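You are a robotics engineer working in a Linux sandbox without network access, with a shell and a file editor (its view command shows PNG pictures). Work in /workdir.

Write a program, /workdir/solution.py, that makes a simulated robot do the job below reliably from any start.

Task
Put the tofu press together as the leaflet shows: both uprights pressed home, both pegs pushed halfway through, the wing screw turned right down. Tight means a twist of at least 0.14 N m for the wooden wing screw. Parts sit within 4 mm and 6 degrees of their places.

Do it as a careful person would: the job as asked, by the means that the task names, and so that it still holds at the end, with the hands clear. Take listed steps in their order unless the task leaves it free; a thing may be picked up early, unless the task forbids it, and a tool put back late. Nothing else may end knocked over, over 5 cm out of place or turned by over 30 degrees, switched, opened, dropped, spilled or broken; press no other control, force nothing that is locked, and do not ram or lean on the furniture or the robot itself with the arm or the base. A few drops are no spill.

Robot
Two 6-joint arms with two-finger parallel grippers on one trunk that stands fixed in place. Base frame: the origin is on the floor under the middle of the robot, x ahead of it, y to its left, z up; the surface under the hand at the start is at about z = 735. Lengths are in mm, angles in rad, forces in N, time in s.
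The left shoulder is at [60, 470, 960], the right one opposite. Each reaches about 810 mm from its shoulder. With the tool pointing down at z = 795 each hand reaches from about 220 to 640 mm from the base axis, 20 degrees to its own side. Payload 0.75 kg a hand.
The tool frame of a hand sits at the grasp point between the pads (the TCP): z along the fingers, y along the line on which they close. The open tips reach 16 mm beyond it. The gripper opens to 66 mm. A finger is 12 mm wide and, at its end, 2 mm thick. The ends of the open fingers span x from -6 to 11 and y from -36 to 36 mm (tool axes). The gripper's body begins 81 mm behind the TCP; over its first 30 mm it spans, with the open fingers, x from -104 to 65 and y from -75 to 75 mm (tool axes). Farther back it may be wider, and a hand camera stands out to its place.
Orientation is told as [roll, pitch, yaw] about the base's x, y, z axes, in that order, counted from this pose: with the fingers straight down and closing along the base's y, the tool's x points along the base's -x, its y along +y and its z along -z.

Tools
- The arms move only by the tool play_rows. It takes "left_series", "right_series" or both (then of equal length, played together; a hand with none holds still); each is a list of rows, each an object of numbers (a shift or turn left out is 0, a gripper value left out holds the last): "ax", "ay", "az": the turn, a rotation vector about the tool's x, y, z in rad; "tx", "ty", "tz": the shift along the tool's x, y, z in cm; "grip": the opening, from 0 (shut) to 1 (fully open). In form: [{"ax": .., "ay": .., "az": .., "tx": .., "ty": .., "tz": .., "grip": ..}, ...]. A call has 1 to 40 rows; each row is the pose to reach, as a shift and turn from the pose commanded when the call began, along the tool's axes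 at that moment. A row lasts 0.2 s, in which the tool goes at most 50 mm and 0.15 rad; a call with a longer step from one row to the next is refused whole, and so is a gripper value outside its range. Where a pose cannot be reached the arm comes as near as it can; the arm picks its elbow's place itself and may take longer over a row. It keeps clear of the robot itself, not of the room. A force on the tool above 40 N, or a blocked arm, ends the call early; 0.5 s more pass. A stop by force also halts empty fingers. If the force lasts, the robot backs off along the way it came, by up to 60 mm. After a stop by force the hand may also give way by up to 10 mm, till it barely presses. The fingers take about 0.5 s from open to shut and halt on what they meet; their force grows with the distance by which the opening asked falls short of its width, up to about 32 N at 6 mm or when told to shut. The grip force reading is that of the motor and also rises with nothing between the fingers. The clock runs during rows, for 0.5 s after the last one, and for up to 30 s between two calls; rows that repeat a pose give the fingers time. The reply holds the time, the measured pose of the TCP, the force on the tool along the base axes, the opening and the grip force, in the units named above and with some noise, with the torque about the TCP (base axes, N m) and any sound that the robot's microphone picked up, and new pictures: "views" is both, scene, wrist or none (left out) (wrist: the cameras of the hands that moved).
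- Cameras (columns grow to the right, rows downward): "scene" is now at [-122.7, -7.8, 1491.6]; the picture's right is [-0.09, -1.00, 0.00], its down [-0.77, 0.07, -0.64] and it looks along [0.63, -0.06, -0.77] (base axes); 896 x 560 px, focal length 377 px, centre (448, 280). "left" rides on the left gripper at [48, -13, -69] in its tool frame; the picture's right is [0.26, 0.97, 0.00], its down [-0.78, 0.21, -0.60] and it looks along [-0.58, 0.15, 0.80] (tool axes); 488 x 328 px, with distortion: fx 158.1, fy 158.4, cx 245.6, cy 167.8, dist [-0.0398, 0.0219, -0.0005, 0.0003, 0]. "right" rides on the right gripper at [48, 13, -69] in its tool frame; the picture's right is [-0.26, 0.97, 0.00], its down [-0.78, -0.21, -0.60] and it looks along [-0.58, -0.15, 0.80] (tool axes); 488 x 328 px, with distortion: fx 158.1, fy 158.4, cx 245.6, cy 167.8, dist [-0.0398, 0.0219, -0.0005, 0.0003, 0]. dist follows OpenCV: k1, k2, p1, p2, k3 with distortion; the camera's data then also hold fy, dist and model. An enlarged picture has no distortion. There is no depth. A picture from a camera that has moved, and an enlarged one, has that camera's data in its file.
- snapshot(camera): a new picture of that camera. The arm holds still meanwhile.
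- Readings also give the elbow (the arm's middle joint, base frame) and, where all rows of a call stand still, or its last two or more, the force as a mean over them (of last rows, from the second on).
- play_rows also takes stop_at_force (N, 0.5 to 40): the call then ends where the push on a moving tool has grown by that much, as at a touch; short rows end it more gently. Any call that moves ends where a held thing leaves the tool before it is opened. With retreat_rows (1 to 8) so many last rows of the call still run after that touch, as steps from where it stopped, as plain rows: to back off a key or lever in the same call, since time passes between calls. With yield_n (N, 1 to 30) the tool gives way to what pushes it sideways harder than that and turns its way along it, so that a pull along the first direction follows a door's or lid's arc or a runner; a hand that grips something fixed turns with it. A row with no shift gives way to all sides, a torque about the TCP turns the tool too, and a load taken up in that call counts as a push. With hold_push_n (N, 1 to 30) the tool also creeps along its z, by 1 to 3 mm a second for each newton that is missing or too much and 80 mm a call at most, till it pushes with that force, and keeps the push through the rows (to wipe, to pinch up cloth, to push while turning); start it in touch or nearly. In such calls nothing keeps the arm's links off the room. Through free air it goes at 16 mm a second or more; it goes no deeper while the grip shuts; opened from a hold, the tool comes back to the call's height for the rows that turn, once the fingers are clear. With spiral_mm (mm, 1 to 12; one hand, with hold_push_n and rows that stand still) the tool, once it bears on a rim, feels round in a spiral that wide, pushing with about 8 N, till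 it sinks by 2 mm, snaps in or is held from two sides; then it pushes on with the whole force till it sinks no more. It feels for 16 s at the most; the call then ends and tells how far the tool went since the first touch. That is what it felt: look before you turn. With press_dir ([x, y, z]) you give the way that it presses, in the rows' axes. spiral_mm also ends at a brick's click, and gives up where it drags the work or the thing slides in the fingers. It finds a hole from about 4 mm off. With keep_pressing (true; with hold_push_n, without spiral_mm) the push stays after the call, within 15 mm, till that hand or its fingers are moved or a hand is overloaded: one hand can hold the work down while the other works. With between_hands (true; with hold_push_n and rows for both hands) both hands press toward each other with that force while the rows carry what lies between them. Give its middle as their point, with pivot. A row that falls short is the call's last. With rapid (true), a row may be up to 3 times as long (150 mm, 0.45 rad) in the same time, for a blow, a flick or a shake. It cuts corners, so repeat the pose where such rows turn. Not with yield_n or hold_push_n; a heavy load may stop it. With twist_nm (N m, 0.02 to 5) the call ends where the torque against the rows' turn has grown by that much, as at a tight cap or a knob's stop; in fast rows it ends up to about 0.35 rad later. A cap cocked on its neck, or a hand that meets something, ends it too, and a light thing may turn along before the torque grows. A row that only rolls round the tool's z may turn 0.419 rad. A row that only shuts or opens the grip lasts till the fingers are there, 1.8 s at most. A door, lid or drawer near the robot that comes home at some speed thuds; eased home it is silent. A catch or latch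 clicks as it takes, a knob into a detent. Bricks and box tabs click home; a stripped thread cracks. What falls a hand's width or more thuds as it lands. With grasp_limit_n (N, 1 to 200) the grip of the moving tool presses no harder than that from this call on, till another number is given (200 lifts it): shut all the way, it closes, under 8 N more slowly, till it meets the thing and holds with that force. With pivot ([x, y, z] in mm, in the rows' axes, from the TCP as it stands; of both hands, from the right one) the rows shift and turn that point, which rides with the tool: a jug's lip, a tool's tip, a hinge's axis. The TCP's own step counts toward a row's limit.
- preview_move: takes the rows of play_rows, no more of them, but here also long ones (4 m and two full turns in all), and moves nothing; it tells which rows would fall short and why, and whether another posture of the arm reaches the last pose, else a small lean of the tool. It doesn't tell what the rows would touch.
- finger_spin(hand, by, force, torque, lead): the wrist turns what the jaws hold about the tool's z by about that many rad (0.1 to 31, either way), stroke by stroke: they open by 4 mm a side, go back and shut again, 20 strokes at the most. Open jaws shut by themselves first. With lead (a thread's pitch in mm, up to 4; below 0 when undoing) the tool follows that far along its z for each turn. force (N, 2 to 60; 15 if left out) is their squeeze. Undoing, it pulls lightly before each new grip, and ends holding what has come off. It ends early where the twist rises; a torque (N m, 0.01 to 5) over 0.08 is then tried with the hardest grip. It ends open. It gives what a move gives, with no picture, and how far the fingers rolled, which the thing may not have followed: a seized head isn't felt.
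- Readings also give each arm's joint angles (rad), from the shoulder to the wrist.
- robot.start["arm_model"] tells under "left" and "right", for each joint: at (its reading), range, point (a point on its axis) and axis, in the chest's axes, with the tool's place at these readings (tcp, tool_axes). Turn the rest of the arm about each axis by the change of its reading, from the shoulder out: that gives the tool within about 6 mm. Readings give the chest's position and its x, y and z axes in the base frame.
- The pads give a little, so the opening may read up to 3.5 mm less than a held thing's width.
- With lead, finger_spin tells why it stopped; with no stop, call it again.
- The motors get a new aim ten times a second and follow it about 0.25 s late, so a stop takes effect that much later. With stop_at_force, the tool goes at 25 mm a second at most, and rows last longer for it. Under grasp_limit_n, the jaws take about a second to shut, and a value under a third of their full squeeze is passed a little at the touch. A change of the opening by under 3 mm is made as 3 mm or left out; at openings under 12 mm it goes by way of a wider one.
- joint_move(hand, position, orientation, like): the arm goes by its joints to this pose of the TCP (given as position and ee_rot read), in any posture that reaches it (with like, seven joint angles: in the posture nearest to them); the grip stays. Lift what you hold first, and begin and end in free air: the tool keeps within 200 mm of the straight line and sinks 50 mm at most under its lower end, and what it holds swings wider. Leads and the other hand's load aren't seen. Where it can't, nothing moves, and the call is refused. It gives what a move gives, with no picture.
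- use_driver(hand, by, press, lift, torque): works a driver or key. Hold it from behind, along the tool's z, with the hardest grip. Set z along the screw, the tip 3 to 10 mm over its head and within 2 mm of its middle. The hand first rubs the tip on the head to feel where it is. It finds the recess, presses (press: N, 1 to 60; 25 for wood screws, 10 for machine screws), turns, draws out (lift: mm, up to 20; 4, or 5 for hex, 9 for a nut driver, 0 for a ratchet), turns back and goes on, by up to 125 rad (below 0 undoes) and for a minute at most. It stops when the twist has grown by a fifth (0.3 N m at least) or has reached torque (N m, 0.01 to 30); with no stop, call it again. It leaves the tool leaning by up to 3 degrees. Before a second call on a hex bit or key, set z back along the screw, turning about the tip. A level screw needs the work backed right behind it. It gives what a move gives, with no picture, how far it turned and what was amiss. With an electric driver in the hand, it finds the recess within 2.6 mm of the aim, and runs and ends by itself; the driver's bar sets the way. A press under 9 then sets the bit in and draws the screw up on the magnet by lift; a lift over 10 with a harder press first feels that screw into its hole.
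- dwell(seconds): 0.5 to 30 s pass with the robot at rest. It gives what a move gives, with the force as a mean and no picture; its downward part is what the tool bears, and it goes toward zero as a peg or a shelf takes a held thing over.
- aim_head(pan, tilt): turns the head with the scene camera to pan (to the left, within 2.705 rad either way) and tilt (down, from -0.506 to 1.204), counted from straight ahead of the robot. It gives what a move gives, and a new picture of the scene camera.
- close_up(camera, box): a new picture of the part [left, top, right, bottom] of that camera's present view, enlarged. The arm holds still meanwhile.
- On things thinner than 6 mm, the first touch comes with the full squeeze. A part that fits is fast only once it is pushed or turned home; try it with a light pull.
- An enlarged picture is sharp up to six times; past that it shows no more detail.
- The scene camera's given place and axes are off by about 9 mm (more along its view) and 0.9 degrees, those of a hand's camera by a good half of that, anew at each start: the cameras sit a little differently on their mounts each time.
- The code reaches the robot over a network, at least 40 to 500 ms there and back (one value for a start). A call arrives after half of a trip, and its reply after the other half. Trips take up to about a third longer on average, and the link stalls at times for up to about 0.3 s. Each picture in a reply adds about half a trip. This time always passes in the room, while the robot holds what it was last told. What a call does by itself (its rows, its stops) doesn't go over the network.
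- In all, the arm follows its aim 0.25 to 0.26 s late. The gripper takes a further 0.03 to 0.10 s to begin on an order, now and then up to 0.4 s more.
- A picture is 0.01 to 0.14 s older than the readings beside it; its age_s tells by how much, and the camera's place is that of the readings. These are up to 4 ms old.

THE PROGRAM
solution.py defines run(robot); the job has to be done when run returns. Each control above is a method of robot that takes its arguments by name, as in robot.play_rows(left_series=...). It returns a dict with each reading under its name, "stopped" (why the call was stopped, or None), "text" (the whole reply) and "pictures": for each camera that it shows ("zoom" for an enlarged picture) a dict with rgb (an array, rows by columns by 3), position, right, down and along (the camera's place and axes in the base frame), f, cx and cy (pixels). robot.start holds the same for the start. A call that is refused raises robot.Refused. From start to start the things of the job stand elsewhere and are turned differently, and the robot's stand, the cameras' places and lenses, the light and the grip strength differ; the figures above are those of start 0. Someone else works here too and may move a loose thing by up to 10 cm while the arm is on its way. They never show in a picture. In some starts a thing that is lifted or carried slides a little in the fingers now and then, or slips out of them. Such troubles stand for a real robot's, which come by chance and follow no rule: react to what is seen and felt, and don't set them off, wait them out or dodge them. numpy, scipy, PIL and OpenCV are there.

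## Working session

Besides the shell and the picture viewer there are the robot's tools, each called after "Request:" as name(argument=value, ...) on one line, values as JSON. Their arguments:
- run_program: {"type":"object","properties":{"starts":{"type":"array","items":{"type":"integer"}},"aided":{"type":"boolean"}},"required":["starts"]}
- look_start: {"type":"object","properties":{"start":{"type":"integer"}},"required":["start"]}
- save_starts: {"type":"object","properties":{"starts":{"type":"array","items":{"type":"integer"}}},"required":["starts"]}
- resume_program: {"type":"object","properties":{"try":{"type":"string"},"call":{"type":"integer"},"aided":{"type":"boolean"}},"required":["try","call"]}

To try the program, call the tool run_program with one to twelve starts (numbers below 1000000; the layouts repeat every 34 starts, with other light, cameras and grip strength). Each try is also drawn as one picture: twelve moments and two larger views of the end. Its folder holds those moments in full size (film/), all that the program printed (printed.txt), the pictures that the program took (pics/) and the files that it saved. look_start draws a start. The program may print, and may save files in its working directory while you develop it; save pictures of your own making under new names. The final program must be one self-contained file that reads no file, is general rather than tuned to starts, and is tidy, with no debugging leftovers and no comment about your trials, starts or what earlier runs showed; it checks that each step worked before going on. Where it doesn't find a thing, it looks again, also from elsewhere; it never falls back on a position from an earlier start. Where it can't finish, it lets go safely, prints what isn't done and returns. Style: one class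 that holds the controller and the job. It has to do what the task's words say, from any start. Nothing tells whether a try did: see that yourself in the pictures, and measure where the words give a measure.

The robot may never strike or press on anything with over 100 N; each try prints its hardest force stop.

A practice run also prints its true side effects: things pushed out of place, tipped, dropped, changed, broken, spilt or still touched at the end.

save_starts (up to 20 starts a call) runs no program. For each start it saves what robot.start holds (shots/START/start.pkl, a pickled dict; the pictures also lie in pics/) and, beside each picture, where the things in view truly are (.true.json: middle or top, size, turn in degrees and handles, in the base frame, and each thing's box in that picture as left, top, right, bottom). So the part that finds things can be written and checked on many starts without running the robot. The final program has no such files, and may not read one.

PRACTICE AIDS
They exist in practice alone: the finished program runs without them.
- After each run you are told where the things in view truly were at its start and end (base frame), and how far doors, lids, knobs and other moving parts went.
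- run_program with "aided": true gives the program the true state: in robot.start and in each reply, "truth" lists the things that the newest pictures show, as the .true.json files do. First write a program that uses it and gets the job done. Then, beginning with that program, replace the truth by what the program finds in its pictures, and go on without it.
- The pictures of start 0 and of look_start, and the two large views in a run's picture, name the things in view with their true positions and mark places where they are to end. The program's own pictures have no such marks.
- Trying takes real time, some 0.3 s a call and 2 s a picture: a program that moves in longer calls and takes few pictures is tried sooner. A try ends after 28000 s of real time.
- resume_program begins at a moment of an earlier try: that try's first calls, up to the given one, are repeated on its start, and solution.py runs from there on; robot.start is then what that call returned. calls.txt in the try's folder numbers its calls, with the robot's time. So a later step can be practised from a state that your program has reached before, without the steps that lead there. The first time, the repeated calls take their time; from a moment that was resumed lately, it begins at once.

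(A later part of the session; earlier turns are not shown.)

```bash
cd /workdir; for s in 209 184 187 189; do echo "=== $s"; grep -nE "^[a-z].*: |STOPPED|LAY|no meeting|forget|TAMP|NONE|PUSH" runs/036_start$s/printed.txt | cut -c1-110; done; grep -nE "look .* base [0-9.]+ ([3-9]|[0-9][0-9]+)\.[0-9]/" runs/036_start189/printed.txt | cut -c1-140; grep -n "plan upright" runs/036_start187/printed.txt
```

```text
=== 209
240: PUSH right peg: out 27.6 lag 27.7 aside 0.6 askew 1.2
=== 184
77: TAMP left short side: out 2.1 lag 3.8 aside 0.6 askew 2.4
253: PUSH right peg: out 27.4 lag 27.4 aside 0.6 askew 0.3
349: PUSH left peg: out 3.0 lag 3.0 aside 0.8 askew 0.4
359: PUSH right peg: out -3.7 lag -3.7 aside 0.7 askew 0.4
=== 187
105:   STOPPED 237 play_rows stopped in row 7 (right hand): the held thing left the tool; the commanded pose i
106:plate: the right arm was stopped: stopped in row 7 (right hand): the held thing left the tool; the command
108:  forget plate
175:right upright: the left arm was stopped: row 1 (row 1: the arm would meet the robot's body; short by 6.0 m
181:right upright: the left arm was stopped: row 1 (row 1: the arm would meet the robot's body; short by 4.0 m
187:right upright: the left arm was stopped: row 2 (row 2: the arm would meet the robot's body; short by 3.0 m
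194:right upright: the left arm was stopped: row 5 (row 5: the arm would meet the robot's body; short by 5.0 m
202:right upright: the left arm was stopped: row 5 (row 5: the arm would meet the robot's body; short by 4.0 m
208:right upright: the left arm was stopped: row 5 (row 5: the arm would meet the robot's body; short by 5.0 m
214:right upright: the left arm was stopped: row 4 (row 4: the arm would meet the robot's body; short by 4.0 m
220:right upright: the left arm was stopped: row 4 (row 4: the arm would meet the robot's body; short by 3.0 m
228:right upright: the left arm was stopped: row 5 (row 5: the arm would meet the robot's body; short by 5.0 m
=== 189
92: TAMP right short side: out 3.1 lag 6.1 aside 1.2 askew 2.8
228: PUSH left peg: out 29.2 lag 29.6 aside 1.3 askew 4.5
358: PUSH left peg: out 5.4 lag 5.5 aside 0.6 askew 2.0
360:left peg: the peg is not where it was
365: PUSH left peg: out 24.0 lag 24.4 aside 0.9 askew 3.9
220:  look 498 all 0.86 base 0.92 11.7/4.1 | tool 0.3/0.1 | upright 0.2/0.3 0.90 | peg 1.1/2.9 0.79
223:  look 509 all 0.85 base 0.96 6.5/2.3 | tool 0.3/0.2 | upright 0.2/0.2 0.92 | peg 5.0/1.0 0.73
225:  look 516 all 0.89 base 0.45 14.8/5.2 | tool 0.5/0.1 | upright 0.2/0.2 0.87 | peg 5.1/3.7 0.80
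235:  look 541 all 0.85 base 0.97 17.6/4.5 | peg 2.0/0.9 0.46 | upright 0.0/0.0 0.94
150:  plan upright left cost 6.9 way 0.0 direct True w18.0 pad [ 0.  0. 38.] tilt 0 (0.1s)
151:  plan upright left cost 3.5 way 0.0 direct True w24.0 pad [ 0.  0. 38.] tilt 10 (0.1s)
172:  plan upright left cost 13.3 way 0.0 direct False w18.0 pad [ 0.  0. 60.] tilt 0 (0.2s)
178:  plan upright left cost 13.6 way 0.0 direct False w18.0 pad [ 0.  0. 60.] tilt 0 (0.1s)
184:  plan upright left cost 15.9 way 0.0 direct False w18.0 pad [ 0.  0. 60.] tilt 0 (0.5s)
190:  plan upright left cost 15.9 way 0.0 direct False w18.0 pad [ 0.  0. 60.] tilt 0 (0.5s)
199:  plan upright left cost 17.4 way 4 direct False w26.0 pad [  0.   0. -22.] tilt 0 (0.8s)
205:  plan upright left cost 17.5 way 4 direct False w26.0 pad [  0.   0. -38.] tilt 0 (1.1s)
211:  plan upright left cost 18.4 way 0.0 direct False w18.0 pad [ 0.  0. 60.] tilt 0 (1.4s)
217:  plan upright left cost 18.5 way 0.0 direct False w18.0 pad [ 0.  0. 60.] tilt 0 (0.9s)
225:  plan upright left cost 19.9 way 4 direct False w26.0 pad [  0.   0. -22.] tilt 0 (1.4s)
```

```bash
cd /workdir; ls; ls src; wc -l src/*; ls runs | tail -20; ls runs/036_start187 | head -80
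```

```text
an1.py
an2.py
an3.py
an4.py
an5.py
big.py
build.py
cal_008_start1.pkl
cal_008_start18.pkl
dev.py
ed.py
fing.pkl
g1.py
g10.py
g2.py
g3.py
g4.py
g5.py
g6.py
g7.py
g8.py
g9.py
harness.py
k0.py
kin0.py
lg.sh
m.png
mont.py
offfind.py
offplan.py
pics
plot.py
prof.py
rp.py
runs
shots
solution.py
src
start0
tab.py
tab.txt
tab2.py
v.py
w1.py
w10.py
w11.py
w12.py
w13.py
w14.py
w15.py
w16.py
w17.py
w18.py
w19.py
w2.py
w20.py
w21.py
w22.py
w23.py
w24.py
w25.py
w26.py
w27.py
w3.py
w4.py
w5.py
w6.py
w7.py
w8.py
w9.py
x1.py
x2.py
x3.py
x4.py
x5.py
x6.py
xdrop.py
xfull.py
__pycache__
a_math.py
b_shape.py
c_parts.py
d_vision.py
e_arm.py
f_plan.py
g_find.py
h_arm.py
i_see.py
j_plan.py
l_job.py
m_run.py
      0 src/__pycache__
     81 src/a_math.py
     99 src/b_shape.py
    193 src/c_parts.py
    299 src/d_vision.py
     72 src/e_arm.py
    138 src/f_plan.py
     48 src/g_find.py
    271 src/h_arm.py
    398 src/i_see.py
    227 src/j_plan.py
    385 src/l_job.py
    211 src/m_run.py
   2422 total
029_start114
030_start106
030_start109
030_start132
030_start135
031_start137
031_start138
031_start141
031_start147
032_start175
032_start178
032_start182
032_start190
033_start175
034_start175
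035_start175
036_start184
036_start187
036_start189
036_start209
calls.txt
ck_115.pkl
ck_126.pkl
ck_161.pkl
ck_192.pkl
ck_225.pkl
ck_237.pkl
ck_258.pkl
ck_285.pkl
ck_297.pkl
ck_329.pkl
ck_34.pkl
ck_345.pkl
ck_372.pkl
ck_382.pkl
ck_395.pkl
ck_410.pkl
ck_423.pkl
ck_450.pkl
ck_46.pkl
ck_462.pkl
ck_474.pkl
ck_487.pkl
ck_514.pkl
ck_82.pkl
ck_97.pkl
film
film.png
looks
pics
printed.txt
solution.pywc: src/__pycache__: Is a directory
```

```bash
cd /workdir; cat src/j_plan.py
```

```text
    # ------------------------------------------------------------ planning

    HANDOVER_COST, RELAY_COST = 6.0, 32.0

    def strain(self, arm, tools):
        """How awkward each run of tool poses (last axis but two) is for an arm; inf if beyond it."""
        tools = np.array(tools)
        tools[..., :3, 3] -= arm.error[6:9]
        q, left = backward(arm, tools)
        q = q - arm.error[:6]
        room = np.minimum(q - arm.limits[:, 0], arm.limits[:, 1] - q).min(-1)
        cost = (22 / np.maximum(left - 3, 1e-3) + 0.12 / np.maximum(room - 0.08, 1e-5)
                + 0.2 / np.maximum(q[..., 4] - 0.15, 1e-5)).max(-1)
        jump = np.abs(q - q[..., :1, :]).max((-1, -2))
        return np.where((cost < 7) & (jump < 0.9), cost + jump, np.inf)

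    def run_costs(self, arm, tools, openings, solids, slack=0.0):
        """The cost of each run of tool poses, with the hand's opening at each of them."""
        shape = tools.shape[:-3]
        openings = np.broadcast_to(openings, tools.shape[:-2]).reshape(-1, tools.shape[-3])
        tools = tools.reshape(-1, *tools.shape[-3:])
        costs = self.strain(arm, tools)
        some = np.nonzero(np.isfinite(costs))[0]
        if len(some):
            keys = np.round(np.c_[tools[some, 0, :3].reshape(-1, 12) * 20 + 0.013, openings[some, 0]])
            _, first, back = np.unique(keys.astype(int), axis=0, return_index=True, return_inverse=True)
            room = hand_room(tools[some[first]], openings[some[first]], solids).min(1)[back.ravel()] + slack
            costs[some] += np.where(room > 0.3, 3 / (np.maximum(room, 0.3) + 0.5) - 0.35, np.inf)
        return costs.reshape(shape)

    def goal(self, step, out=0.0):
        """Where a step's part belongs, going by where its mates truly are, so many mm short of home."""
        home = self.base.local @ step.home
        moves = [carry(world(mate.part) @ inverse(self.base.local @ mate.part.home), self.in_kit(point))
                 - self.in_kit(point) for mate, point in step.mates]
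        if len(moves) == 2:
            span = self.in_kit(step.mates[1][1]) - self.in_kit(step.mates[0][1])
            home = nudge(home, np.r_[0, 0, 0, 0, 0, np.cross(span, moves[1] - moves[0])[2] / (span @ span)])
        way = self.base.local[:3, :3] @ step.way
        move = np.mean(moves, 0) if moves else np.zeros(3)
        return shifted(home, move - (move @ way + out) * way)

    def put_costs(self, arm, part, step, grasps, widths, slack=0.0):
        """What it costs to set a part in from each grasp, for each of its like turns and for each
        distance short of home at which it may be let go of."""
        costs, spans = [], widths[:, None, None] + np.array([0, 0, RELEASE, RELEASE])
        solids = self.obstacles(without=[part])
        for last in step.lasts:
            outs = (step.entry + 22, max(step.entry / 2, last), last, last)
            tools = np.array([self.goal(step, out) for out in outs]) @ (part.kind.twins @ grasps[:, None])[:, :, None]
            tools[:, :, 3] = backed(tools[:, :, 3], 30)
            costs.append(self.run_costs(arm, tools, spans, solids, slack) + 0.3 * (last - step.lasts[0]))
        return np.stack(costs, -1)

    def guard_costs(self, arm, tools, openings):
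        """What it costs to come near the robot's body, which it guards by its own readings."""
        read = forward(arm, backward(arm, pose(-arm.error[6:9]) @ tools)[0] - arm.error[:6])[0]
        room = hand_room(read, openings, solids_of([self.guard]), 30.0)
        return np.where(room > 7, 6 - 0.2 * room, np.inf)

    def pick_costs(self, arm, part, way):
        """What it costs to take a part by each grasp; those like one that has failed cost more."""
        kind = part.kind
        at = world(part) @ kind.grasps @ way.lean
        tools = np.stack([at, backed(at, 18), backed(at, 40), pose(30 * Z) @ at], 1)
        costs = self.run_costs(arm, tools, opening_for(kind, way)[:, None], self.obstacles(without=[part]), way.slack)
        some = np.isfinite(costs)
        costs[some] += self.guard_costs(arm, at[some], opening_for(kind, way)[some])
        for failed in self.failures:
            costs += 2.5 * (np.linalg.norm((at - failed) * [40, 40, 40, 1], axis=(1, 2)) < 28)
        return np.where((kind.widths > 23) | (way.angle == 0), costs + way.cost, np.inf)

    def pair_costs(self, kind, grasp, width, opening, takes):
        """What it costs for the other hand to take each of these grasps while this one holds."""
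        ways = np.stack([backed(kind.grasps[takes], d) for d in (0, 20, 45)], 1)
        hands = [frame(grasp, shape=hand_shape(round(span))) for span in (width, opening)]
        hands.append(frame(backed(grasp, 25), shape=hands[1].shape))
        room = hand_room(ways, kind.openings[takes, None], solids_of(hands), 20.0).min(1)
        return np.where(room > 5, 14 / np.maximum(room, 5) - 0.7, np.inf)

    def spread_best(self, kind, costs, count):
        """The cheapest grasps, leaving out those much like a cheaper one."""
        marks = carry_all(kind.grasps, np.array([PAD, (0, 0, -45), (25, 0, 0)])).reshape(len(costs), -1)
        costs, chosen = costs.copy(), []
        while len(chosen) < count and np.isfinite(costs.min()):
            chosen.append(int(costs.argmin()))
            costs[np.linalg.norm(marks - marks[chosen[-1]], axis=1) < (12 if len(kind.twins) == 2 else 24)] = np.inf
        return np.array(chosen, int)

    def values(self, part, step):
        """For each arm, what it costs to finish the step from each grasp without letting go."""
        kind = part.kind
        return {arm.side: self.put_costs(arm, part, step, kind.grasps, kind.widths).min((1, 2)) + kind.costs
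                for arm in self.arms}

    def passes(self, kind, grasp, width, opening, theirs, mine):
        """The other hand's grasps, with what it costs to finish by way of each. Where that hand
        cannot finish, it is to hold the part while this one takes it anew."""
        takes = self.spread_best(kind, theirs, 40)
        costs = self.pair_costs(kind, grasp, width, opening, takes) + theirs[takes] if len(takes) else np.zeros(0)
        if not np.isfinite(costs).any():
            takes, costs = self.spread_best(kind, kind.costs, 150), np.full(150, np.inf)
            costs = costs[:len(takes)]
            for last in self.spread_best(kind, mine, 8):
                onward = self.pair_costs(kind, kind.grasps[last], kind.widths[last], kind.openings[last], takes)
                costs = np.minimum(costs, onward + mine[last] + self.HANDOVER_COST)
            costs = costs + 0.5 * kind.costs[takes] + self.pair_costs(kind, grasp, width, opening, takes)
        return takes, costs + self.HANDOVER_COST

    def plan_pick(self, part, step):
        """The arm, grasp and manner with which the step costs least in all. At worst the part is taken
        only to be laid down again where it is handier."""
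        kind, values, options = part.kind, self.values(part, step), []
        for way in MANNERS:
            if any(o.cost < 10 + way.cost and o.way.cost < way.cost for o in options):
                continue
            for arm in self.arms:
                picks = self.pick_costs(arm, part, way)
                mine, theirs = values[arm.side], values[self.other(arm).side]
                for costs in (picks + mine, picks + 0.5 * kind.costs + self.RELAY_COST):
                    options.append(Record(arm=arm, index=int(costs.argmin()), way=way, cost=costs.min(), direct=True))
                for k in self.spread_best(kind, picks + 0.5 * kind.costs, 24):
                    start = picks[k] + 0.5 * kind.costs[k]
                    if start + self.HANDOVER_COST + min(theirs.min(), 9 + mine.min()) < min(o.cost for o in options):
                        costs = self.passes(kind, kind.grasps[k], kind.widths[k], kind.openings[k], theirs, mine)[1]
                        options.append(Record(arm=arm, index=k, way=way, cost=start + costs.min(), direct=False))
        return min(options, key=lambda option: option.cost)

    def plan_meeting(self, giver, part, step):
        """The other hand's grasp, and a pose of the part at which both arms are at ease; or None."""
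        kind, taker, grasp = part.kind, self.other(giver), inverse(part.local)
        values = self.values(part, step)
        takes, costs = self.passes(kind, grasp, part.width, part.width + RELEASE, values[taker.side], values[giver.side])
        chance = np.random.default_rng(1)
        places = np.tile(np.eye(4), (5000, 1, 1))
        places[:, :3, :3] = Rotation.from_quat(chance.standard_normal((5000, 4))).as_matrix()
        places[:, :3, 3] = chance.uniform((280, -90, SURFACE + 110), (460, 90, SURFACE + 240), (5000, 3))
        gives = np.stack([places @ grasp, backed(places @ grasp, 45)], 1)
        overhang = np.maximum(self.on_board((-180, 0, 0))[0] - places[:, 0, 3], 0)
        ease = self.strain(giver, gives) + (places[:, 2, 3] - SURFACE - 110) / 80 + overhang / 40
        places, gives, ease = (v[np.isfinite(ease)] for v in (places, gives, ease))
        solids, best = self.obstacles(without=[part]), None
        for k in np.argsort(costs)[:5]:
            if not np.isfinite(costs[k]):
                break
            tools = np.stack([backed(places @ kind.grasps[takes[k]], d) for d in (0, 45, 80)], 1)
            total = costs[k] + 0.6 * (ease + self.strain(taker, tools))
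            some = np.argsort(total)[:250]
            room = np.minimum(hand_room(np.concatenate([tools[some], gives[some]], 1), 50.0, solids, 30.0).min(1),
                              clearance(carry_all(places[some], kind.shape.skin), 0, solids).min(1))
            total = np.where(room >= 27, total[some], np.inf)
            if np.isfinite(total.min()) and (best is None or total.min() < best.cost):
                best = Record(cost=total.min(), index=takes[k], place=places[some[total.argmin()]])
        return best

    def plan_touch(self, part, line):
        """An arm, and its pose for any point, with which the shut fingertips can follow a line downward."""
        axes = Rotation.from_quat(np.random.default_rng(2).standard_normal((9000, 4))).as_matrix()
        leans = np.arccos(-axes[:, 2, 2])
        axes, leans = axes[leans < 65 * DEG], leans[leans < 65 * DEG]
        corners = np.array([(x, y, 16) for x in (-1.3, 8.3) for y in (-2.5, 2.5)]) @ axes.transpose(0, 2, 1)
        tips = corners[np.arange(len(axes)), corners[..., 2].argmin(1)]
        tools = np.tile(np.eye(4), (len(axes), len(line), 1, 1))
        tools[..., :3, :3], tools[..., :3, 3] = axes[:, None], line - tips[:, None]
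        solids = self.obstacles(without=[part])
        costs = np.array([self.run_costs(arm, tools, 0.0, solids) + 4 * leans ** 2 for arm in self.arms])
        side, k = np.unravel_index(costs.argmin(), costs.shape)
        if not np.isfinite(costs.min()):
            raise Trouble(f"the top of the {part.name} is out of reach")
        return self.arms[side], lambda point: pose(point - tips[k], axes[k])

    def plan_rest(self, arm, step):
        """A tool pose at which the held part lies on a free spot of the board, as it would by itself if
        the arm can manage that, and from which the step can be done."""
        part, chance, count = arm.held, np.random.default_rng(3), 6000
        rests, twins = (np.array(turns)[chance.integers(len(turns), size=count), :3, :3]
                        for turns in (part.kind.rests, part.kind.twins))
        tilts = chance.standard_normal((count, 3)) * chance.choice((0, 0, 0.25, 0.7), (count, 1))
        middles = np.array([carry(inverse(self.board.local), world(part)[:3, 3]), (-150, 0, 0)])
        spots = chance.choice(middles, count) + chance.standard_normal((count, 3)) * chance.choice((40, 150), (count, 1))
        places = np.tile(np.eye(4), (count, 1, 1))
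        places[:, :3, :3] = turn(chance.uniform(-np.pi, np.pi, (count, 1)) * Z) @ turn(tilts) @ rests @ twins
        places[:, :3, 3] = self.on_board(np.clip(spots, (-165, -390, BOARD_TOP), (60, 390, BOARD_TOP)))
        places[:, 2, 3] += 1.0 - (places[:, 2, :3] @ part.shape.skin.T).min(1)
        tools, solids = places @ inverse(part.local), self.obstacles(without=[part])
        runs = np.stack([tools, backed(tools, 30), pose(40 * Z) @ tools], 1)
        costs = self.run_costs(arm, runs, part.width + RELEASE, solids, 1.0) + 20 * np.linalg.norm(tilts, axis=1)
        some = np.nonzero(np.isfinite(costs))[0]
        if not len(some):
            raise Trouble(f"there is no room to lay the {part.name} down")
        room = clearance(carry_all(pose(25 * Z) @ places[some], part.shape.skin[::2]), 0, solids, 25.0).min(1)
        costs = costs[some] - room + np.abs(backward(arm, tools[some])[0] - arm.q).sum(1)
        grasp, best = part.local, (np.inf, None)
        for k in np.argsort(costs)[:25]:
            if best[0] > costs[k] + 0.5 * self.RELAY_COST:
                part.local = inverse(arm.tool.local) @ places[some[k]]
                best = min(best, (costs[k] + min(self.plan_pick(part, step).cost, 50), some[k]))
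        part.local = grasp
        return tools[best[1]]

    def lay_out_steps(self):
        """The leaflet's steps. Home is the part's pose in kit axes and way the way it goes in. It has
        to pass gates, so many mm short of home, with some play; it may be let go of at any of lasts."""
        kinds = self.kinds

        def step(name, kind, place, gates, play, axes=None, way=-Z, mates=(), lasts=(0,)):
            self.steps.append(Record(name=name, kind=kind, home=pose(place, axes), gates=gates, entry=gates[0],
                                     play=play, way=way, mates=mates, lasts=lasts, part=None, begun=False,
                                     done=False))
            return self.steps[-1]

        longs = [step(name + " long side", kinds.long, (k * GROOVE_X, 0, 27), [6], 0.5)
                 for name, k in (("far", 1), ("near", -1))]
        sides = (("left", 1), ("right", -1))
        for name, k in sides:
            step(name + " short side", kinds.short, (0, k * NOTCH_Y, 30), [60, 30], 0.5, turn(np.pi * unit(X + Y)),
                 mates=[(side, (side.home[0, 3], k * NOTCH_Y, 45)) for side in longs], lasts=(0, 9, 18))
        plate = step("plate", kinds.plate, (0, 0, 19), [60], 1.0, lasts=(0, 6, 12, 20))
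        step("block", kinds.block, (0, 0, 38), [50, 28], 0.8, mates=[(plate, (0, 0, 30))])
        posts = [step(name + " upright", kinds.upright, (0, k * POST_Y, 53), [18], 0.5) for name, k in sides]
        beam = step("beam", kinds.beam, (0, 0, 88), [48], 0.7,
                    mates=[(post, post.home[:3, 3] + 65 * Z) for post in posts])
        for (name, k), post in zip(sides, posts):
            step(name + " peg", kinds.peg, (0, k * POST_Y, 105), [52], 0.6, turn(np.pi / 2 * Y), X,
                 [(post, (0, k * POST_Y, 105))], (0, 26))
        step("wing screw", kinds.screw, (0, 0, 100.6), [34.9], 0.8, mates=[(beam, (0, 0, 100))], lasts=(18.5,))
```

```bash
cd /workdir; cat src/l_job.py
```

```text
    # ------------------------------------------------------------ taking and passing

    def close_on(self, arm, part, index, way=MANNERS[0], giver=None, again=False):
        """Brings the hand to a grasp by sight and shuts it; again tells that it has just let go there."""
        kind, arms = part.kind, [arm] + [giver] * bool(giver)
        grasp, opening = kind.grasps[index] @ way.lean, opening_for(kind, way)[index]
        if abs(opening - arm.opening) > 3:
            self.grip(arm, opening)
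        self.travel(arm, self.posture(arm, backed(world(part) @ grasp, 32 if again else 45)), 6.0 if again else 28.0)
        for back, leeway in ((0, 9),) if again else ((22, 14), (0, 5)):
            pad = carry(world(part) @ grasp, PAD)
            seen = self.look(arms, [part] * (not giver), self.outline(part, pad, 100))
            if seen.share(part) < 0.45 or length(carry(world(part) @ grasp, PAD) - pad) > leeway:
                raise Trouble(f"the {kind.name} is not where it was")
            self.settle(arm, backed(world(part) @ grasp, back), 2.0 if back else 1.0 + 0.3 * again,
                        tries=2 if back else 4, pace=10.0)
        lying = inverse(arm.tool.local) @ world(part)
        self.grip(arm, 0)
        if not -6 < arm.opening - kind.widths[index] < 3 + 30 * way.angle * bool(part.step):
            self.grip(arm, opening)
            raise Trouble(f"the fingers missed the {kind.name}")
        meant = pose(-PAD) @ inverse(kind.grasps[index])
        off = gap(np.eye(4), pose(-PAD) @ lying @ inverse(meant)) * [1, 0, 1, 0, 1, 0]
        part.width, part.widest, arm.held = kind.widths[index], opening_for(kind, manner(way.angle))[index], part
        if part.step and kind is self.kinds.screw:
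            return
        part.local, part.parent = pose(PAD) @ nudge(np.eye(4), off) @ meant, arm.tool
        part.doubt = pivoting(part, PAD, (1.2, 0.7, 1.2), (1.5 + 0.4 * way.angle / DEG, 2.5, 1.5))

    def let_go(self, arm, back=45.0):
        """Opens the fingers as far as there is room, and draws them back."""
        part, arm.held = arm.held, None
        if part.parent is arm.tool:
            attach(part, self.base if part.step else None)
            part.doubt = np.linalg.inv(spread(1.5, 1.5))
        way = np.array([backed(arm.tool.local, d) for d in (0, 12, 25)])
        openings = np.minimum(arm.opening + 1 + np.array([RELEASE, 10, 14, 20]), part.widest)
        solids = self.obstacles(arm, [part])
        rooms = np.array([hand_room(way, opening, solids, 3.0).min() for opening in openings])
        self.play(arm, [self.idle_aim(arm)] * 3, 20, opening=openings[np.argmax(rooms + 0.02 * openings)])
        line = [self.posture(arm, backed(way[0], d), arm.q) for d in (6, 12, 22, back)]
        self.follow(arm, line, (4.0, 4.0, 8.0, 12.0))

    def on_base(self, part):
        return self.over_base(world(part)[:3, 3])

    def holds_firmly(self, arm):
        """Whether the fingers meet the held part with their pads, and not only with their very tips."""
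        pads = np.mgrid[-1:9:3, 0:1, -8:17:2].reshape(3, -1).T.astype(float)
        ends = carry(arm.tool.local, pads + np.multiply.outer((-1, 1), arm.opening / 2 * Y)[:, None])
        gaps = clearance(ends, 0, solids_of([arm.held])).mean(0)
        return gaps.min() < 2.0 and pads[gaps < gaps.min() + 0.8, 2].min() < (11 if arm.held.width > 9 else 13)

    def pick(self, part, plan, step):
        arm, lift = plan.arm, max(32.0, (step.entry + 10) * self.on_base(part))
        self.failures.append(world(part) @ part.kind.grasps[plan.index] @ plan.way.lean)
        self.close_on(arm, part, plan.index, plan.way)
        self.slide(arm, shifted(arm.tool.local, lift * Z))
        if self.look([arm], [], self.outline(part)).share(part) < 0.58 or not self.holds_firmly(arm):
            raise Trouble(f"the {part.name} does not sit in the fingers as it should")
        self.failures.pop()

    def pass_on(self, giver, step):
        """Passes the held part to the other hand or, failing that, lays it down. Tells who holds it."""
        part, taker = giver.held, self.other(giver)
        meeting = self.plan_meeting(giver, part, step)
        if meeting is None:
            self.lay_aside(giver, step)
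            return None
        self.travel(giver, self.posture(giver, meeting.place @ inverse(part.local)))
        self.close_on(taker, part, meeting.index, giver=giver)
        self.let_go(giver)
        self.park(giver)
        return taker

    def take_up(self, step):
        """Picks up the handiest part for this step, though first one that lies on the base."""
        options = [(self.plan_pick(part, step), part) for part in self.parts
                   if part.kind is step.kind and not part.step]
        options = [(plan.cost - 50 * self.on_base(part), plan, part) for plan, part in options]
        cost, plan, part = min(options, key=lambda option: option[0], default=(np.inf, None, None))
        if not np.isfinite(cost):
            for _, _, part in options:
                self.forget(part)
            raise Trouble(f"no {step.kind.name} is in sight that could be taken")
        self.park(self.other(plan.arm))
        self.pick(part, plan, step)
        return plan.arm if plan.direct else self.pass_on(plan.arm, step)

    def fetch(self, step):
        """Gets a part for this step into a hand that can set it in."""
        arm = next((arm for arm in self.arms if arm.held), None)
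        for _ in range(6):
            if arm is None:
                arm = self.take_up(step)
            elif np.isfinite(self.plan_put(arm, step).cost):
                return arm
            else:
                arm = self.pass_on(arm, step)
        raise Trouble(f"no hand gets a good hold of the {step.kind.name}")

    def lay_aside(self, arm, step):
        """Lays the held part on the board and lets go of it."""
        tool = self.plan_rest(arm, step)
        self.travel(arm, self.posture(arm, shifted(tool, 40 * Z)))
        self.slide(arm, tool, 5.0, free=False)
        self.let_go(arm)
        self.park(arm)

    # ------------------------------------------------------------ setting in

    def plan_put(self, arm, step):
        part = arm.held
        costs = self.put_costs(arm, part, step, inverse(part.local)[None], np.array([part.width]), 1.5)[0]
        twin, last = np.unravel_index(costs.argmin(), costs.shape)
        return Record(cost=costs.min(), twin=part.kind.twins[twin], last=step.lasts[last])

    def way_in(self, step):
        return self.base.local[:3, :3] @ step.way

    def misfit(self, part, step):
        """How far a part is short of home in the middle and where it lags most, how far to the side
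        of its way, and by what angle askew."""
        here, way, goal = world(part), self.way_in(step), self.goal(step)
        off = min((gap(here, goal @ twin) for twin in part.kind.twins), key=lambda s: length(s[3:]))
        if len(part.kind.twins) > 2:
            off[3:] -= here[:3, 2] * (here[:3, 2] @ off[3:])
        lags = np.cross(off[3:], self.leading(part, step) @ here[:3, :3].T) @ way
        return Record(out=off[:3] @ way, lag=off[:3] @ way + lags.max(), askew=length(off[3:]),
                      aside=length(off[:3] - way * (off[:3] @ way)))

    def leading(self, part, step):
        """The points of a part that go in first."""
        ahead = part.shape.skin @ (step.home[:3, :3].T @ step.way)
        return part.shape.skin[ahead > ahead.max() - 2]

    def tool_for(self, part, step, out, aside=np.zeros(3)):
        """The tool pose at which a held part is so many mm short of home."""
        return shifted(self.goal(step, out), aside) @ inverse(step.home) @ part.home @ inverse(part.local)

    def look_at(self, arms, part, step):
        """Looks at a part together with its place and its mates."""
        points = np.vstack([self.outline(part), carry(self.goal(step), part.shape.skin)])
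        seen = self.look(arms, [part] + [mate.part for mate, _ in step.mates], points)
        if seen.share(part) < 0.4:
            raise Trouble(f"the {part.name} is not where it should be")
        if seen.seen(*self.built()) > 20 and seen.share(*self.built()) < 0.5:
            raise Trouble("the base is not where it was")
        if self.turned_over(part, seen.views[-1]):
            raise Trouble("the block is upside down")
        return seen

    def line_up(self, arm, part, step, out, aside=np.zeros(3), tries=7):
        """Holds a part over its place, with its leading end well aligned; tells how far aside that is."""
        points, tool = carry(part.local, self.leading(part, step)), self.tool_for(part, step, out, aside)
        self.settle(arm, tool, step.play, points, self.way_in(step), tries, 6.0)
        return np.linalg.norm(np.cross(self.misplaced(arm, tool, points), self.way_in(step)), axis=1).max()

    def feed(self, arm, part, step, last, aside):
        """Leads a part on by short, light steps till it is there or goes no farther."""
        stalls, out, beyond = 0, self.misfit(part, step).out, 0.4 if step.kind is self.kinds.peg else 2.5
        while out > last + 0.6 and stalls < (4 if out > last + 1.8 else 1):
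            ahead = max([gate for gate in step.gates if gate - 3 < out] + [last])
            stride = np.clip(out - ahead - 2, 3.5, 11.0) + 0.8 * stalls
            self.slide(arm, self.tool_for(part, step, max(out - stride, last - beyond), aside), 4.0, free=False)
            before, out = out, self.misfit(part, step).out
            stalls = stalls + 1 if before - out < 0.6 else stalls * (before - out < 1.8)
        part.doubt = part.doubt + swinging(part, 0.8, 1.2)
        self.base.doubt = self.base.doubt + sliding(0.8)
        for mate, _ in step.mates:
            mate.part.doubt = mate.part.doubt + np.linalg.inv(spread(0.3, 0.5))

    def put(self, arm, step):
        """Sets the held part in, as far as it goes without force, and looks after each gate. Where it
        has caught, it is lifted a little and tried again slightly to one side."""
        part, plan = arm.held, self.plan_put(arm, step)
        part.home = step.home @ plan.twin
        self.travel(arm, self.posture(arm, self.tool_for(part, step, step.entry + 22)))
        part.doubt = part.doubt + swinging(part, 1.0, 1.5)
        for out, tries in ((7, 2), (3, 7)):
            expected = self.tool_for(part, step, step.entry + out)
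            self.look_at([arm], part, step)
            change = gap(expected, self.tool_for(part, step, step.entry + out))
            if length(change[:3]) + 60 * length(change[3:]) > 16:
                raise Trouble(f"the {part.name} or its place has shifted")
            miss = self.line_up(arm, part, step, step.entry + out, tries=tries)
        if miss > 4:
            raise Trouble(f"the {part.name} cannot be lined up with its place")
        way, misses, aside, step.begun = self.way_in(step), 0, np.zeros(3), True
        stages = [gate - 7 for gate in step.gates if gate - 7 > plan.last + 4] + [plan.last]
        while stages:
            self.feed(arm, part, step, stages[0], aside)
            self.look_at([arm], part, step)
            lag = self.misfit(part, step).lag
            gate = min([gate for gate in step.gates if gate > lag - 8], default=step.entry)
            if lag < stages[0] + 3.2 or lag < step.gates[-1] - 8:
                stages.pop(0)
                continue
            misses += 1
            if misses > 8:
                raise Trouble(f"the {part.name} does not go in")
            aside = 0.55 * np.sqrt(misses - 1) * turn(2.4 * misses * way) @ np.cross(way, Y)
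            self.slide(arm, shifted(arm.tool.local, -(gate + 4 - self.misfit(part, step).out) * way), 5.0)
            self.line_up(arm, part, step, gate + 3, aside)
        part.step, step.part = step, part

    def follow_fall(self, arm, step):
        """Finds a part that was let go of above its place: it may have dropped home, or have stuck."""
        part, out = step.part, self.misfit(step.part, step).out
        points = np.vstack([self.outline(part), carry(self.goal(step), part.shape.skin)])
        views = [self.picture(eye, points) for eye in (arm.eye, self.head)]
        starts = [inverse(self.base.local) @ self.goal(step, share * out) @ inverse(step.home) @ part.home
                  for share in (0, 0.5, 1)]
        self.best_match(views, part, starts, np.linalg.inv(spread(np.array([1.0, 1.0, 2.0]), 2.0)))

    def press(self, arm, step, point, most):
        """Pushes down on an upright, harder and harder till it snaps home or the fingers slide."""
        start = arm.tool.local.copy()
        for force in range(8, most + 1, 3):
            if self.snapped() or start[2, 3] - arm.tool.local[2, 3] > 6:
                break
            self.bear(arm, shifted(start, -1.0 * Z), point, -force * Z)
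        self.base.doubt = self.base.doubt + sliding(1.0)

    def snapped(self):
        return any("snap" in line for line in self.sounds)

    def tamp(self, step):
        """Presses on a part's top with the shut fingertips, toward the end that stands higher."""
        part, lag = step.part, max(self.misfit(step.part, step).lag, 0)
        heights = part.shape.skin @ step.home[2, :3]
        top = part.shape.skin[heights > heights.max() - 0.5]
        middle = (top.min(0) + top.max(0)) / 2
        spot = middle + 0.5 * (top[np.argmax(top @ world(part)[2, :3])] - middle) * (np.ptp(top, axis=0) > 60)
        arm, tool_at = self.plan_touch(part, carry(world(part), spot) + np.outer((25, 0, -lag), Z))
        self.park(self.other(arm))
        self.grip(arm, 0)
        self.travel(arm, self.posture(arm, tool_at(carry(world(part), spot) + 25 * Z)))
        self.look_at([arm], part, step)
        point = carry(world(part), spot)
        self.settle(arm, tool_at(point + 4 * Z), 1.0, tries=3)
        for depth in np.arange(1, lag + 6, 3):
            self.slide(arm, tool_at(point - depth * Z), 3.0, free=False)
            if length(arm.tool.local[:3, 3] - tool_at(point - depth * Z)[:3, 3]) > 4:
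                break
        if step.kind is self.kinds.upright:
            self.press(arm, step, point, 32)
        self.slide(arm, tool_at(point + 30 * Z))
        part.doubt = part.doubt + np.linalg.inv(spread(np.array([0.5, 0.5, 1 + lag / 2]), 2.0))
        return arm

    def bed_in(self, step):
        """Takes a peg to lie on the floor of its hole, so that pictures need only tell how far in it is."""
        part = step.part
        part.local = inverse(self.base.local) @ shifted(self.goal(step, self.misfit(part, step).out), -0.6 * Z)
        part.doubt = self.wandering(part, 5, 1)

    def push_through(self, step):
        """Takes a peg anew by a free end and leads it on till it stands out equally on both sides."""
        part, kind = step.part, step.kind
        at = world(part) @ kind.grasps
        there = pose(self.misfit(part, step).out * self.way_in(step)) @ at
        tools = np.stack([at, backed(at, 18), backed(at, 40), there, backed(there, 30)], 1)
        solids = self.obstacles(without=[part])
        costs = np.array([self.run_costs(arm, tools, kind.openings[:, None], solids) for arm in self.arms])
        if not np.isfinite(costs.min()):
            self.forget(part)
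            raise Trouble(f"the {step.name} is out of reach")
        side, index = np.unravel_index(costs.argmin(), costs.shape)
        arm = self.arms[side]
        self.park(self.other(arm))
        self.close_on(arm, part, index)
        push = self.goal(step)[:3, 3] - world(part)[:3, 3]
        self.settle(arm, shifted(arm.tool.local, push), 1.0, tries=3, pace=4.0)
        self.base.doubt = self.base.doubt + sliding(0.1 * length(push))
        self.let_go(arm)
        return arm

    # ------------------------------------------------------------ the wing screw

    PITCH = 5.0

    def wound(self, step, angle):
        """The screw's pose once it has been turned in by a further angle."""
        out = self.misfit(step.part, step).out - self.PITCH * angle / (2 * np.pi)
        return pose(self.goal(step, out)[:3, 3], turn((heading(world(step.part)) - angle) * Z))

    def rethread(self, step, angle, doubt):
        """Takes the screw to have turned by an angle, give or take so many degrees."""
        part = step.part
        part.local, part.parent = inverse(self.base.local) @ self.wound(step, angle), self.base
        rise = np.hypot(np.sqrt(part.doubt[2, 2]), 0.3 * abs(angle))
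        part.doubt = np.linalg.inv(spread(np.array([0.3, 0.3, rise]), np.array([0.3, 0.3, doubt])))

    def skewed(self, grasps, angle):
        """Grasps of the screw with the hand set an angle ahead of its wing."""
        return pose(axes=turn(-angle * Z)) @ grasps

    def plan_stroke(self, step, arm, wings, ahead):
        """Which of these grasps turns the screw farthest with ease, and how far."""
        kind, angles = step.kind, np.linspace(0, np.pi, 37)
        tools = np.array([self.wound(step, angle) for angle in angles]) @ self.skewed(kind.grasps[wings, None], ahead)
        runs = np.stack([tools[:, 1:], tools[:, :-1], backed(tools[:, 1:], 30), backed(tools[:, :-1], 40)], 2)
        openings = kind.openings[wings, None, None] + 30 * ahead
        costs = self.run_costs(arm, runs, openings, self.obstacles(without=[step.part]))
        distances = np.abs(backward(arm, tools[:, :1])[0] - arm.q).max(-1)
        merits = 4 * angles[1:] - np.maximum.accumulate(costs, 1) - 0.6 * distances
        skew_cost, least = (30, 18 * DEG) if self.misfit(step.part, step).out < 1.6 else (6, 30 * DEG)
        merits -= skew_cost * ahead + 30 * np.maximum(least - angles[1:], 0)
        index, k = np.unravel_index(merits.argmax(), merits.shape)
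        return Record(arm=arm, index=wings[index], ahead=ahead, angle=angles[k + 1], merit=merits.max())

    def take_wing(self, step):
        """Takes the screw by its wing where a long stroke can follow. Fingers that shut on the wing's
        flat sides may be set a little ahead of it: they bring it round as they close."""
        part, kind = step.part, step.kind
        pads = carry_all(kind.grasps, PAD[None])[:, 0]
        wings = np.nonzero((pads[:, 2] > 20) & (np.abs(pads[:, 1]) < 1) & (kind.grasps[:, 2, 2] < -0.1))[0]
        flats = wings[kind.widths[wings] < 20]
        choices = [(wings, 0.0)] + [(flats, angle * DEG) for angle in (8, 16, 24)]
        plans = [self.plan_stroke(step, arm, *choice) for arm in self.arms for choice in choices]
        near = {arm.side: length(arm.tool.local[:3, 3] - world(part)[:3, 3]) < 120 for arm in self.arms}
        plan = max(plans, key=lambda plan: plan.merit + 3 * near[plan.arm.side])
        if not np.isfinite(plan.merit):
            raise Trouble("the wing screw is out of reach")
        self.park(self.other(plan.arm))
        grasp = kind.grasps[plan.index]
        way = manner(plan.ahead)
        way.lean = inverse(grasp) @ self.skewed(grasp, plan.ahead)
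        self.close_on(plan.arm, part, plan.index, way, again=near[plan.arm.side])
        self.rethread(step, plan.ahead, 2 + 0.5 * plan.ahead / DEG)
        return plan

    def stroke(self, arm, step, angle):
        """Turns the screw with the hand that holds its wing; tells whether the twist ended that."""
        start, postures = arm.tool.local.copy(), [arm.q]
        grasp = inverse(self.wound(step, 0)) @ start
        for share in np.linspace(0, angle, int(angle / 0.11) + 2)[1:]:
            postures.append(self.posture(arm, self.wound(step, share) @ grasp, postures[-1]))
        try:
            self.follow(arm, postures[1:], 44.0, free=False, twist_nm=0.35)
        except Trouble as trouble:
            if "torque" not in str(trouble):
                raise
            return True
        finally:
            self.rethread(step, -gap(start, arm.tool.local)[5], 4)
            self.base.doubt = self.base.doubt + sliding(1.0, 1.5)
        return False

    def turn_wing(self, arm, step, room):
        """Turns the screw by an angle, in small steps near its seat, and tells whether it has come tight.
        It has once the torque reads well above the joints' friction, or holds the fingers apart, or turns
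        the whole press: each of these takes more than 0.14 N m."""
        facing, halted, twist, friction = heading(self.base.local), False, 0.3, 0.5
        while arm.opening < step.part.width + 2.5:
            if halted or room < 2 * DEG:
                return False
            free = (self.misfit(step.part, step).out - 1.0) / self.PITCH * 2 * np.pi
            angle = min(max(free, np.clip(13 * (0.8 - twist), 2.5, 8) * DEG), room)
            halted, room, twist = self.stroke(arm, step, angle), room - angle, arm.torque[2]
            if halted or free - angle < 1.0:
                if twist > max(friction + 0.3, 0.6):
                    break
                self.look([arm], [], np.vstack([self.outline(step.part), self.outline(self.base)]))
                if facing - heading(self.base.local) > 1.5 * DEG:
                    break
            friction = min(friction, twist)
        return self.misfit(step.part, step).out < 2.5

    def wind_down(self, step):
        """Turns the screw in, stroke by stroke, till it is tight."""
        for _ in range(70):
            if self.tight:
                return
            self.rethread(step, 0, 5)
            plan = self.take_wing(step)
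            self.tight = self.turn_wing(plan.arm, step, plan.angle)
            self.let_go(plan.arm, 32.0)
            if self.tight:
                self.rethread(step, 0, 8)
                self.look_at([plan.arm], step.part, step)
                self.tight = self.misfit(step.part, step).out < 2.5
        raise Trouble("the wing screw does not come tight")
```

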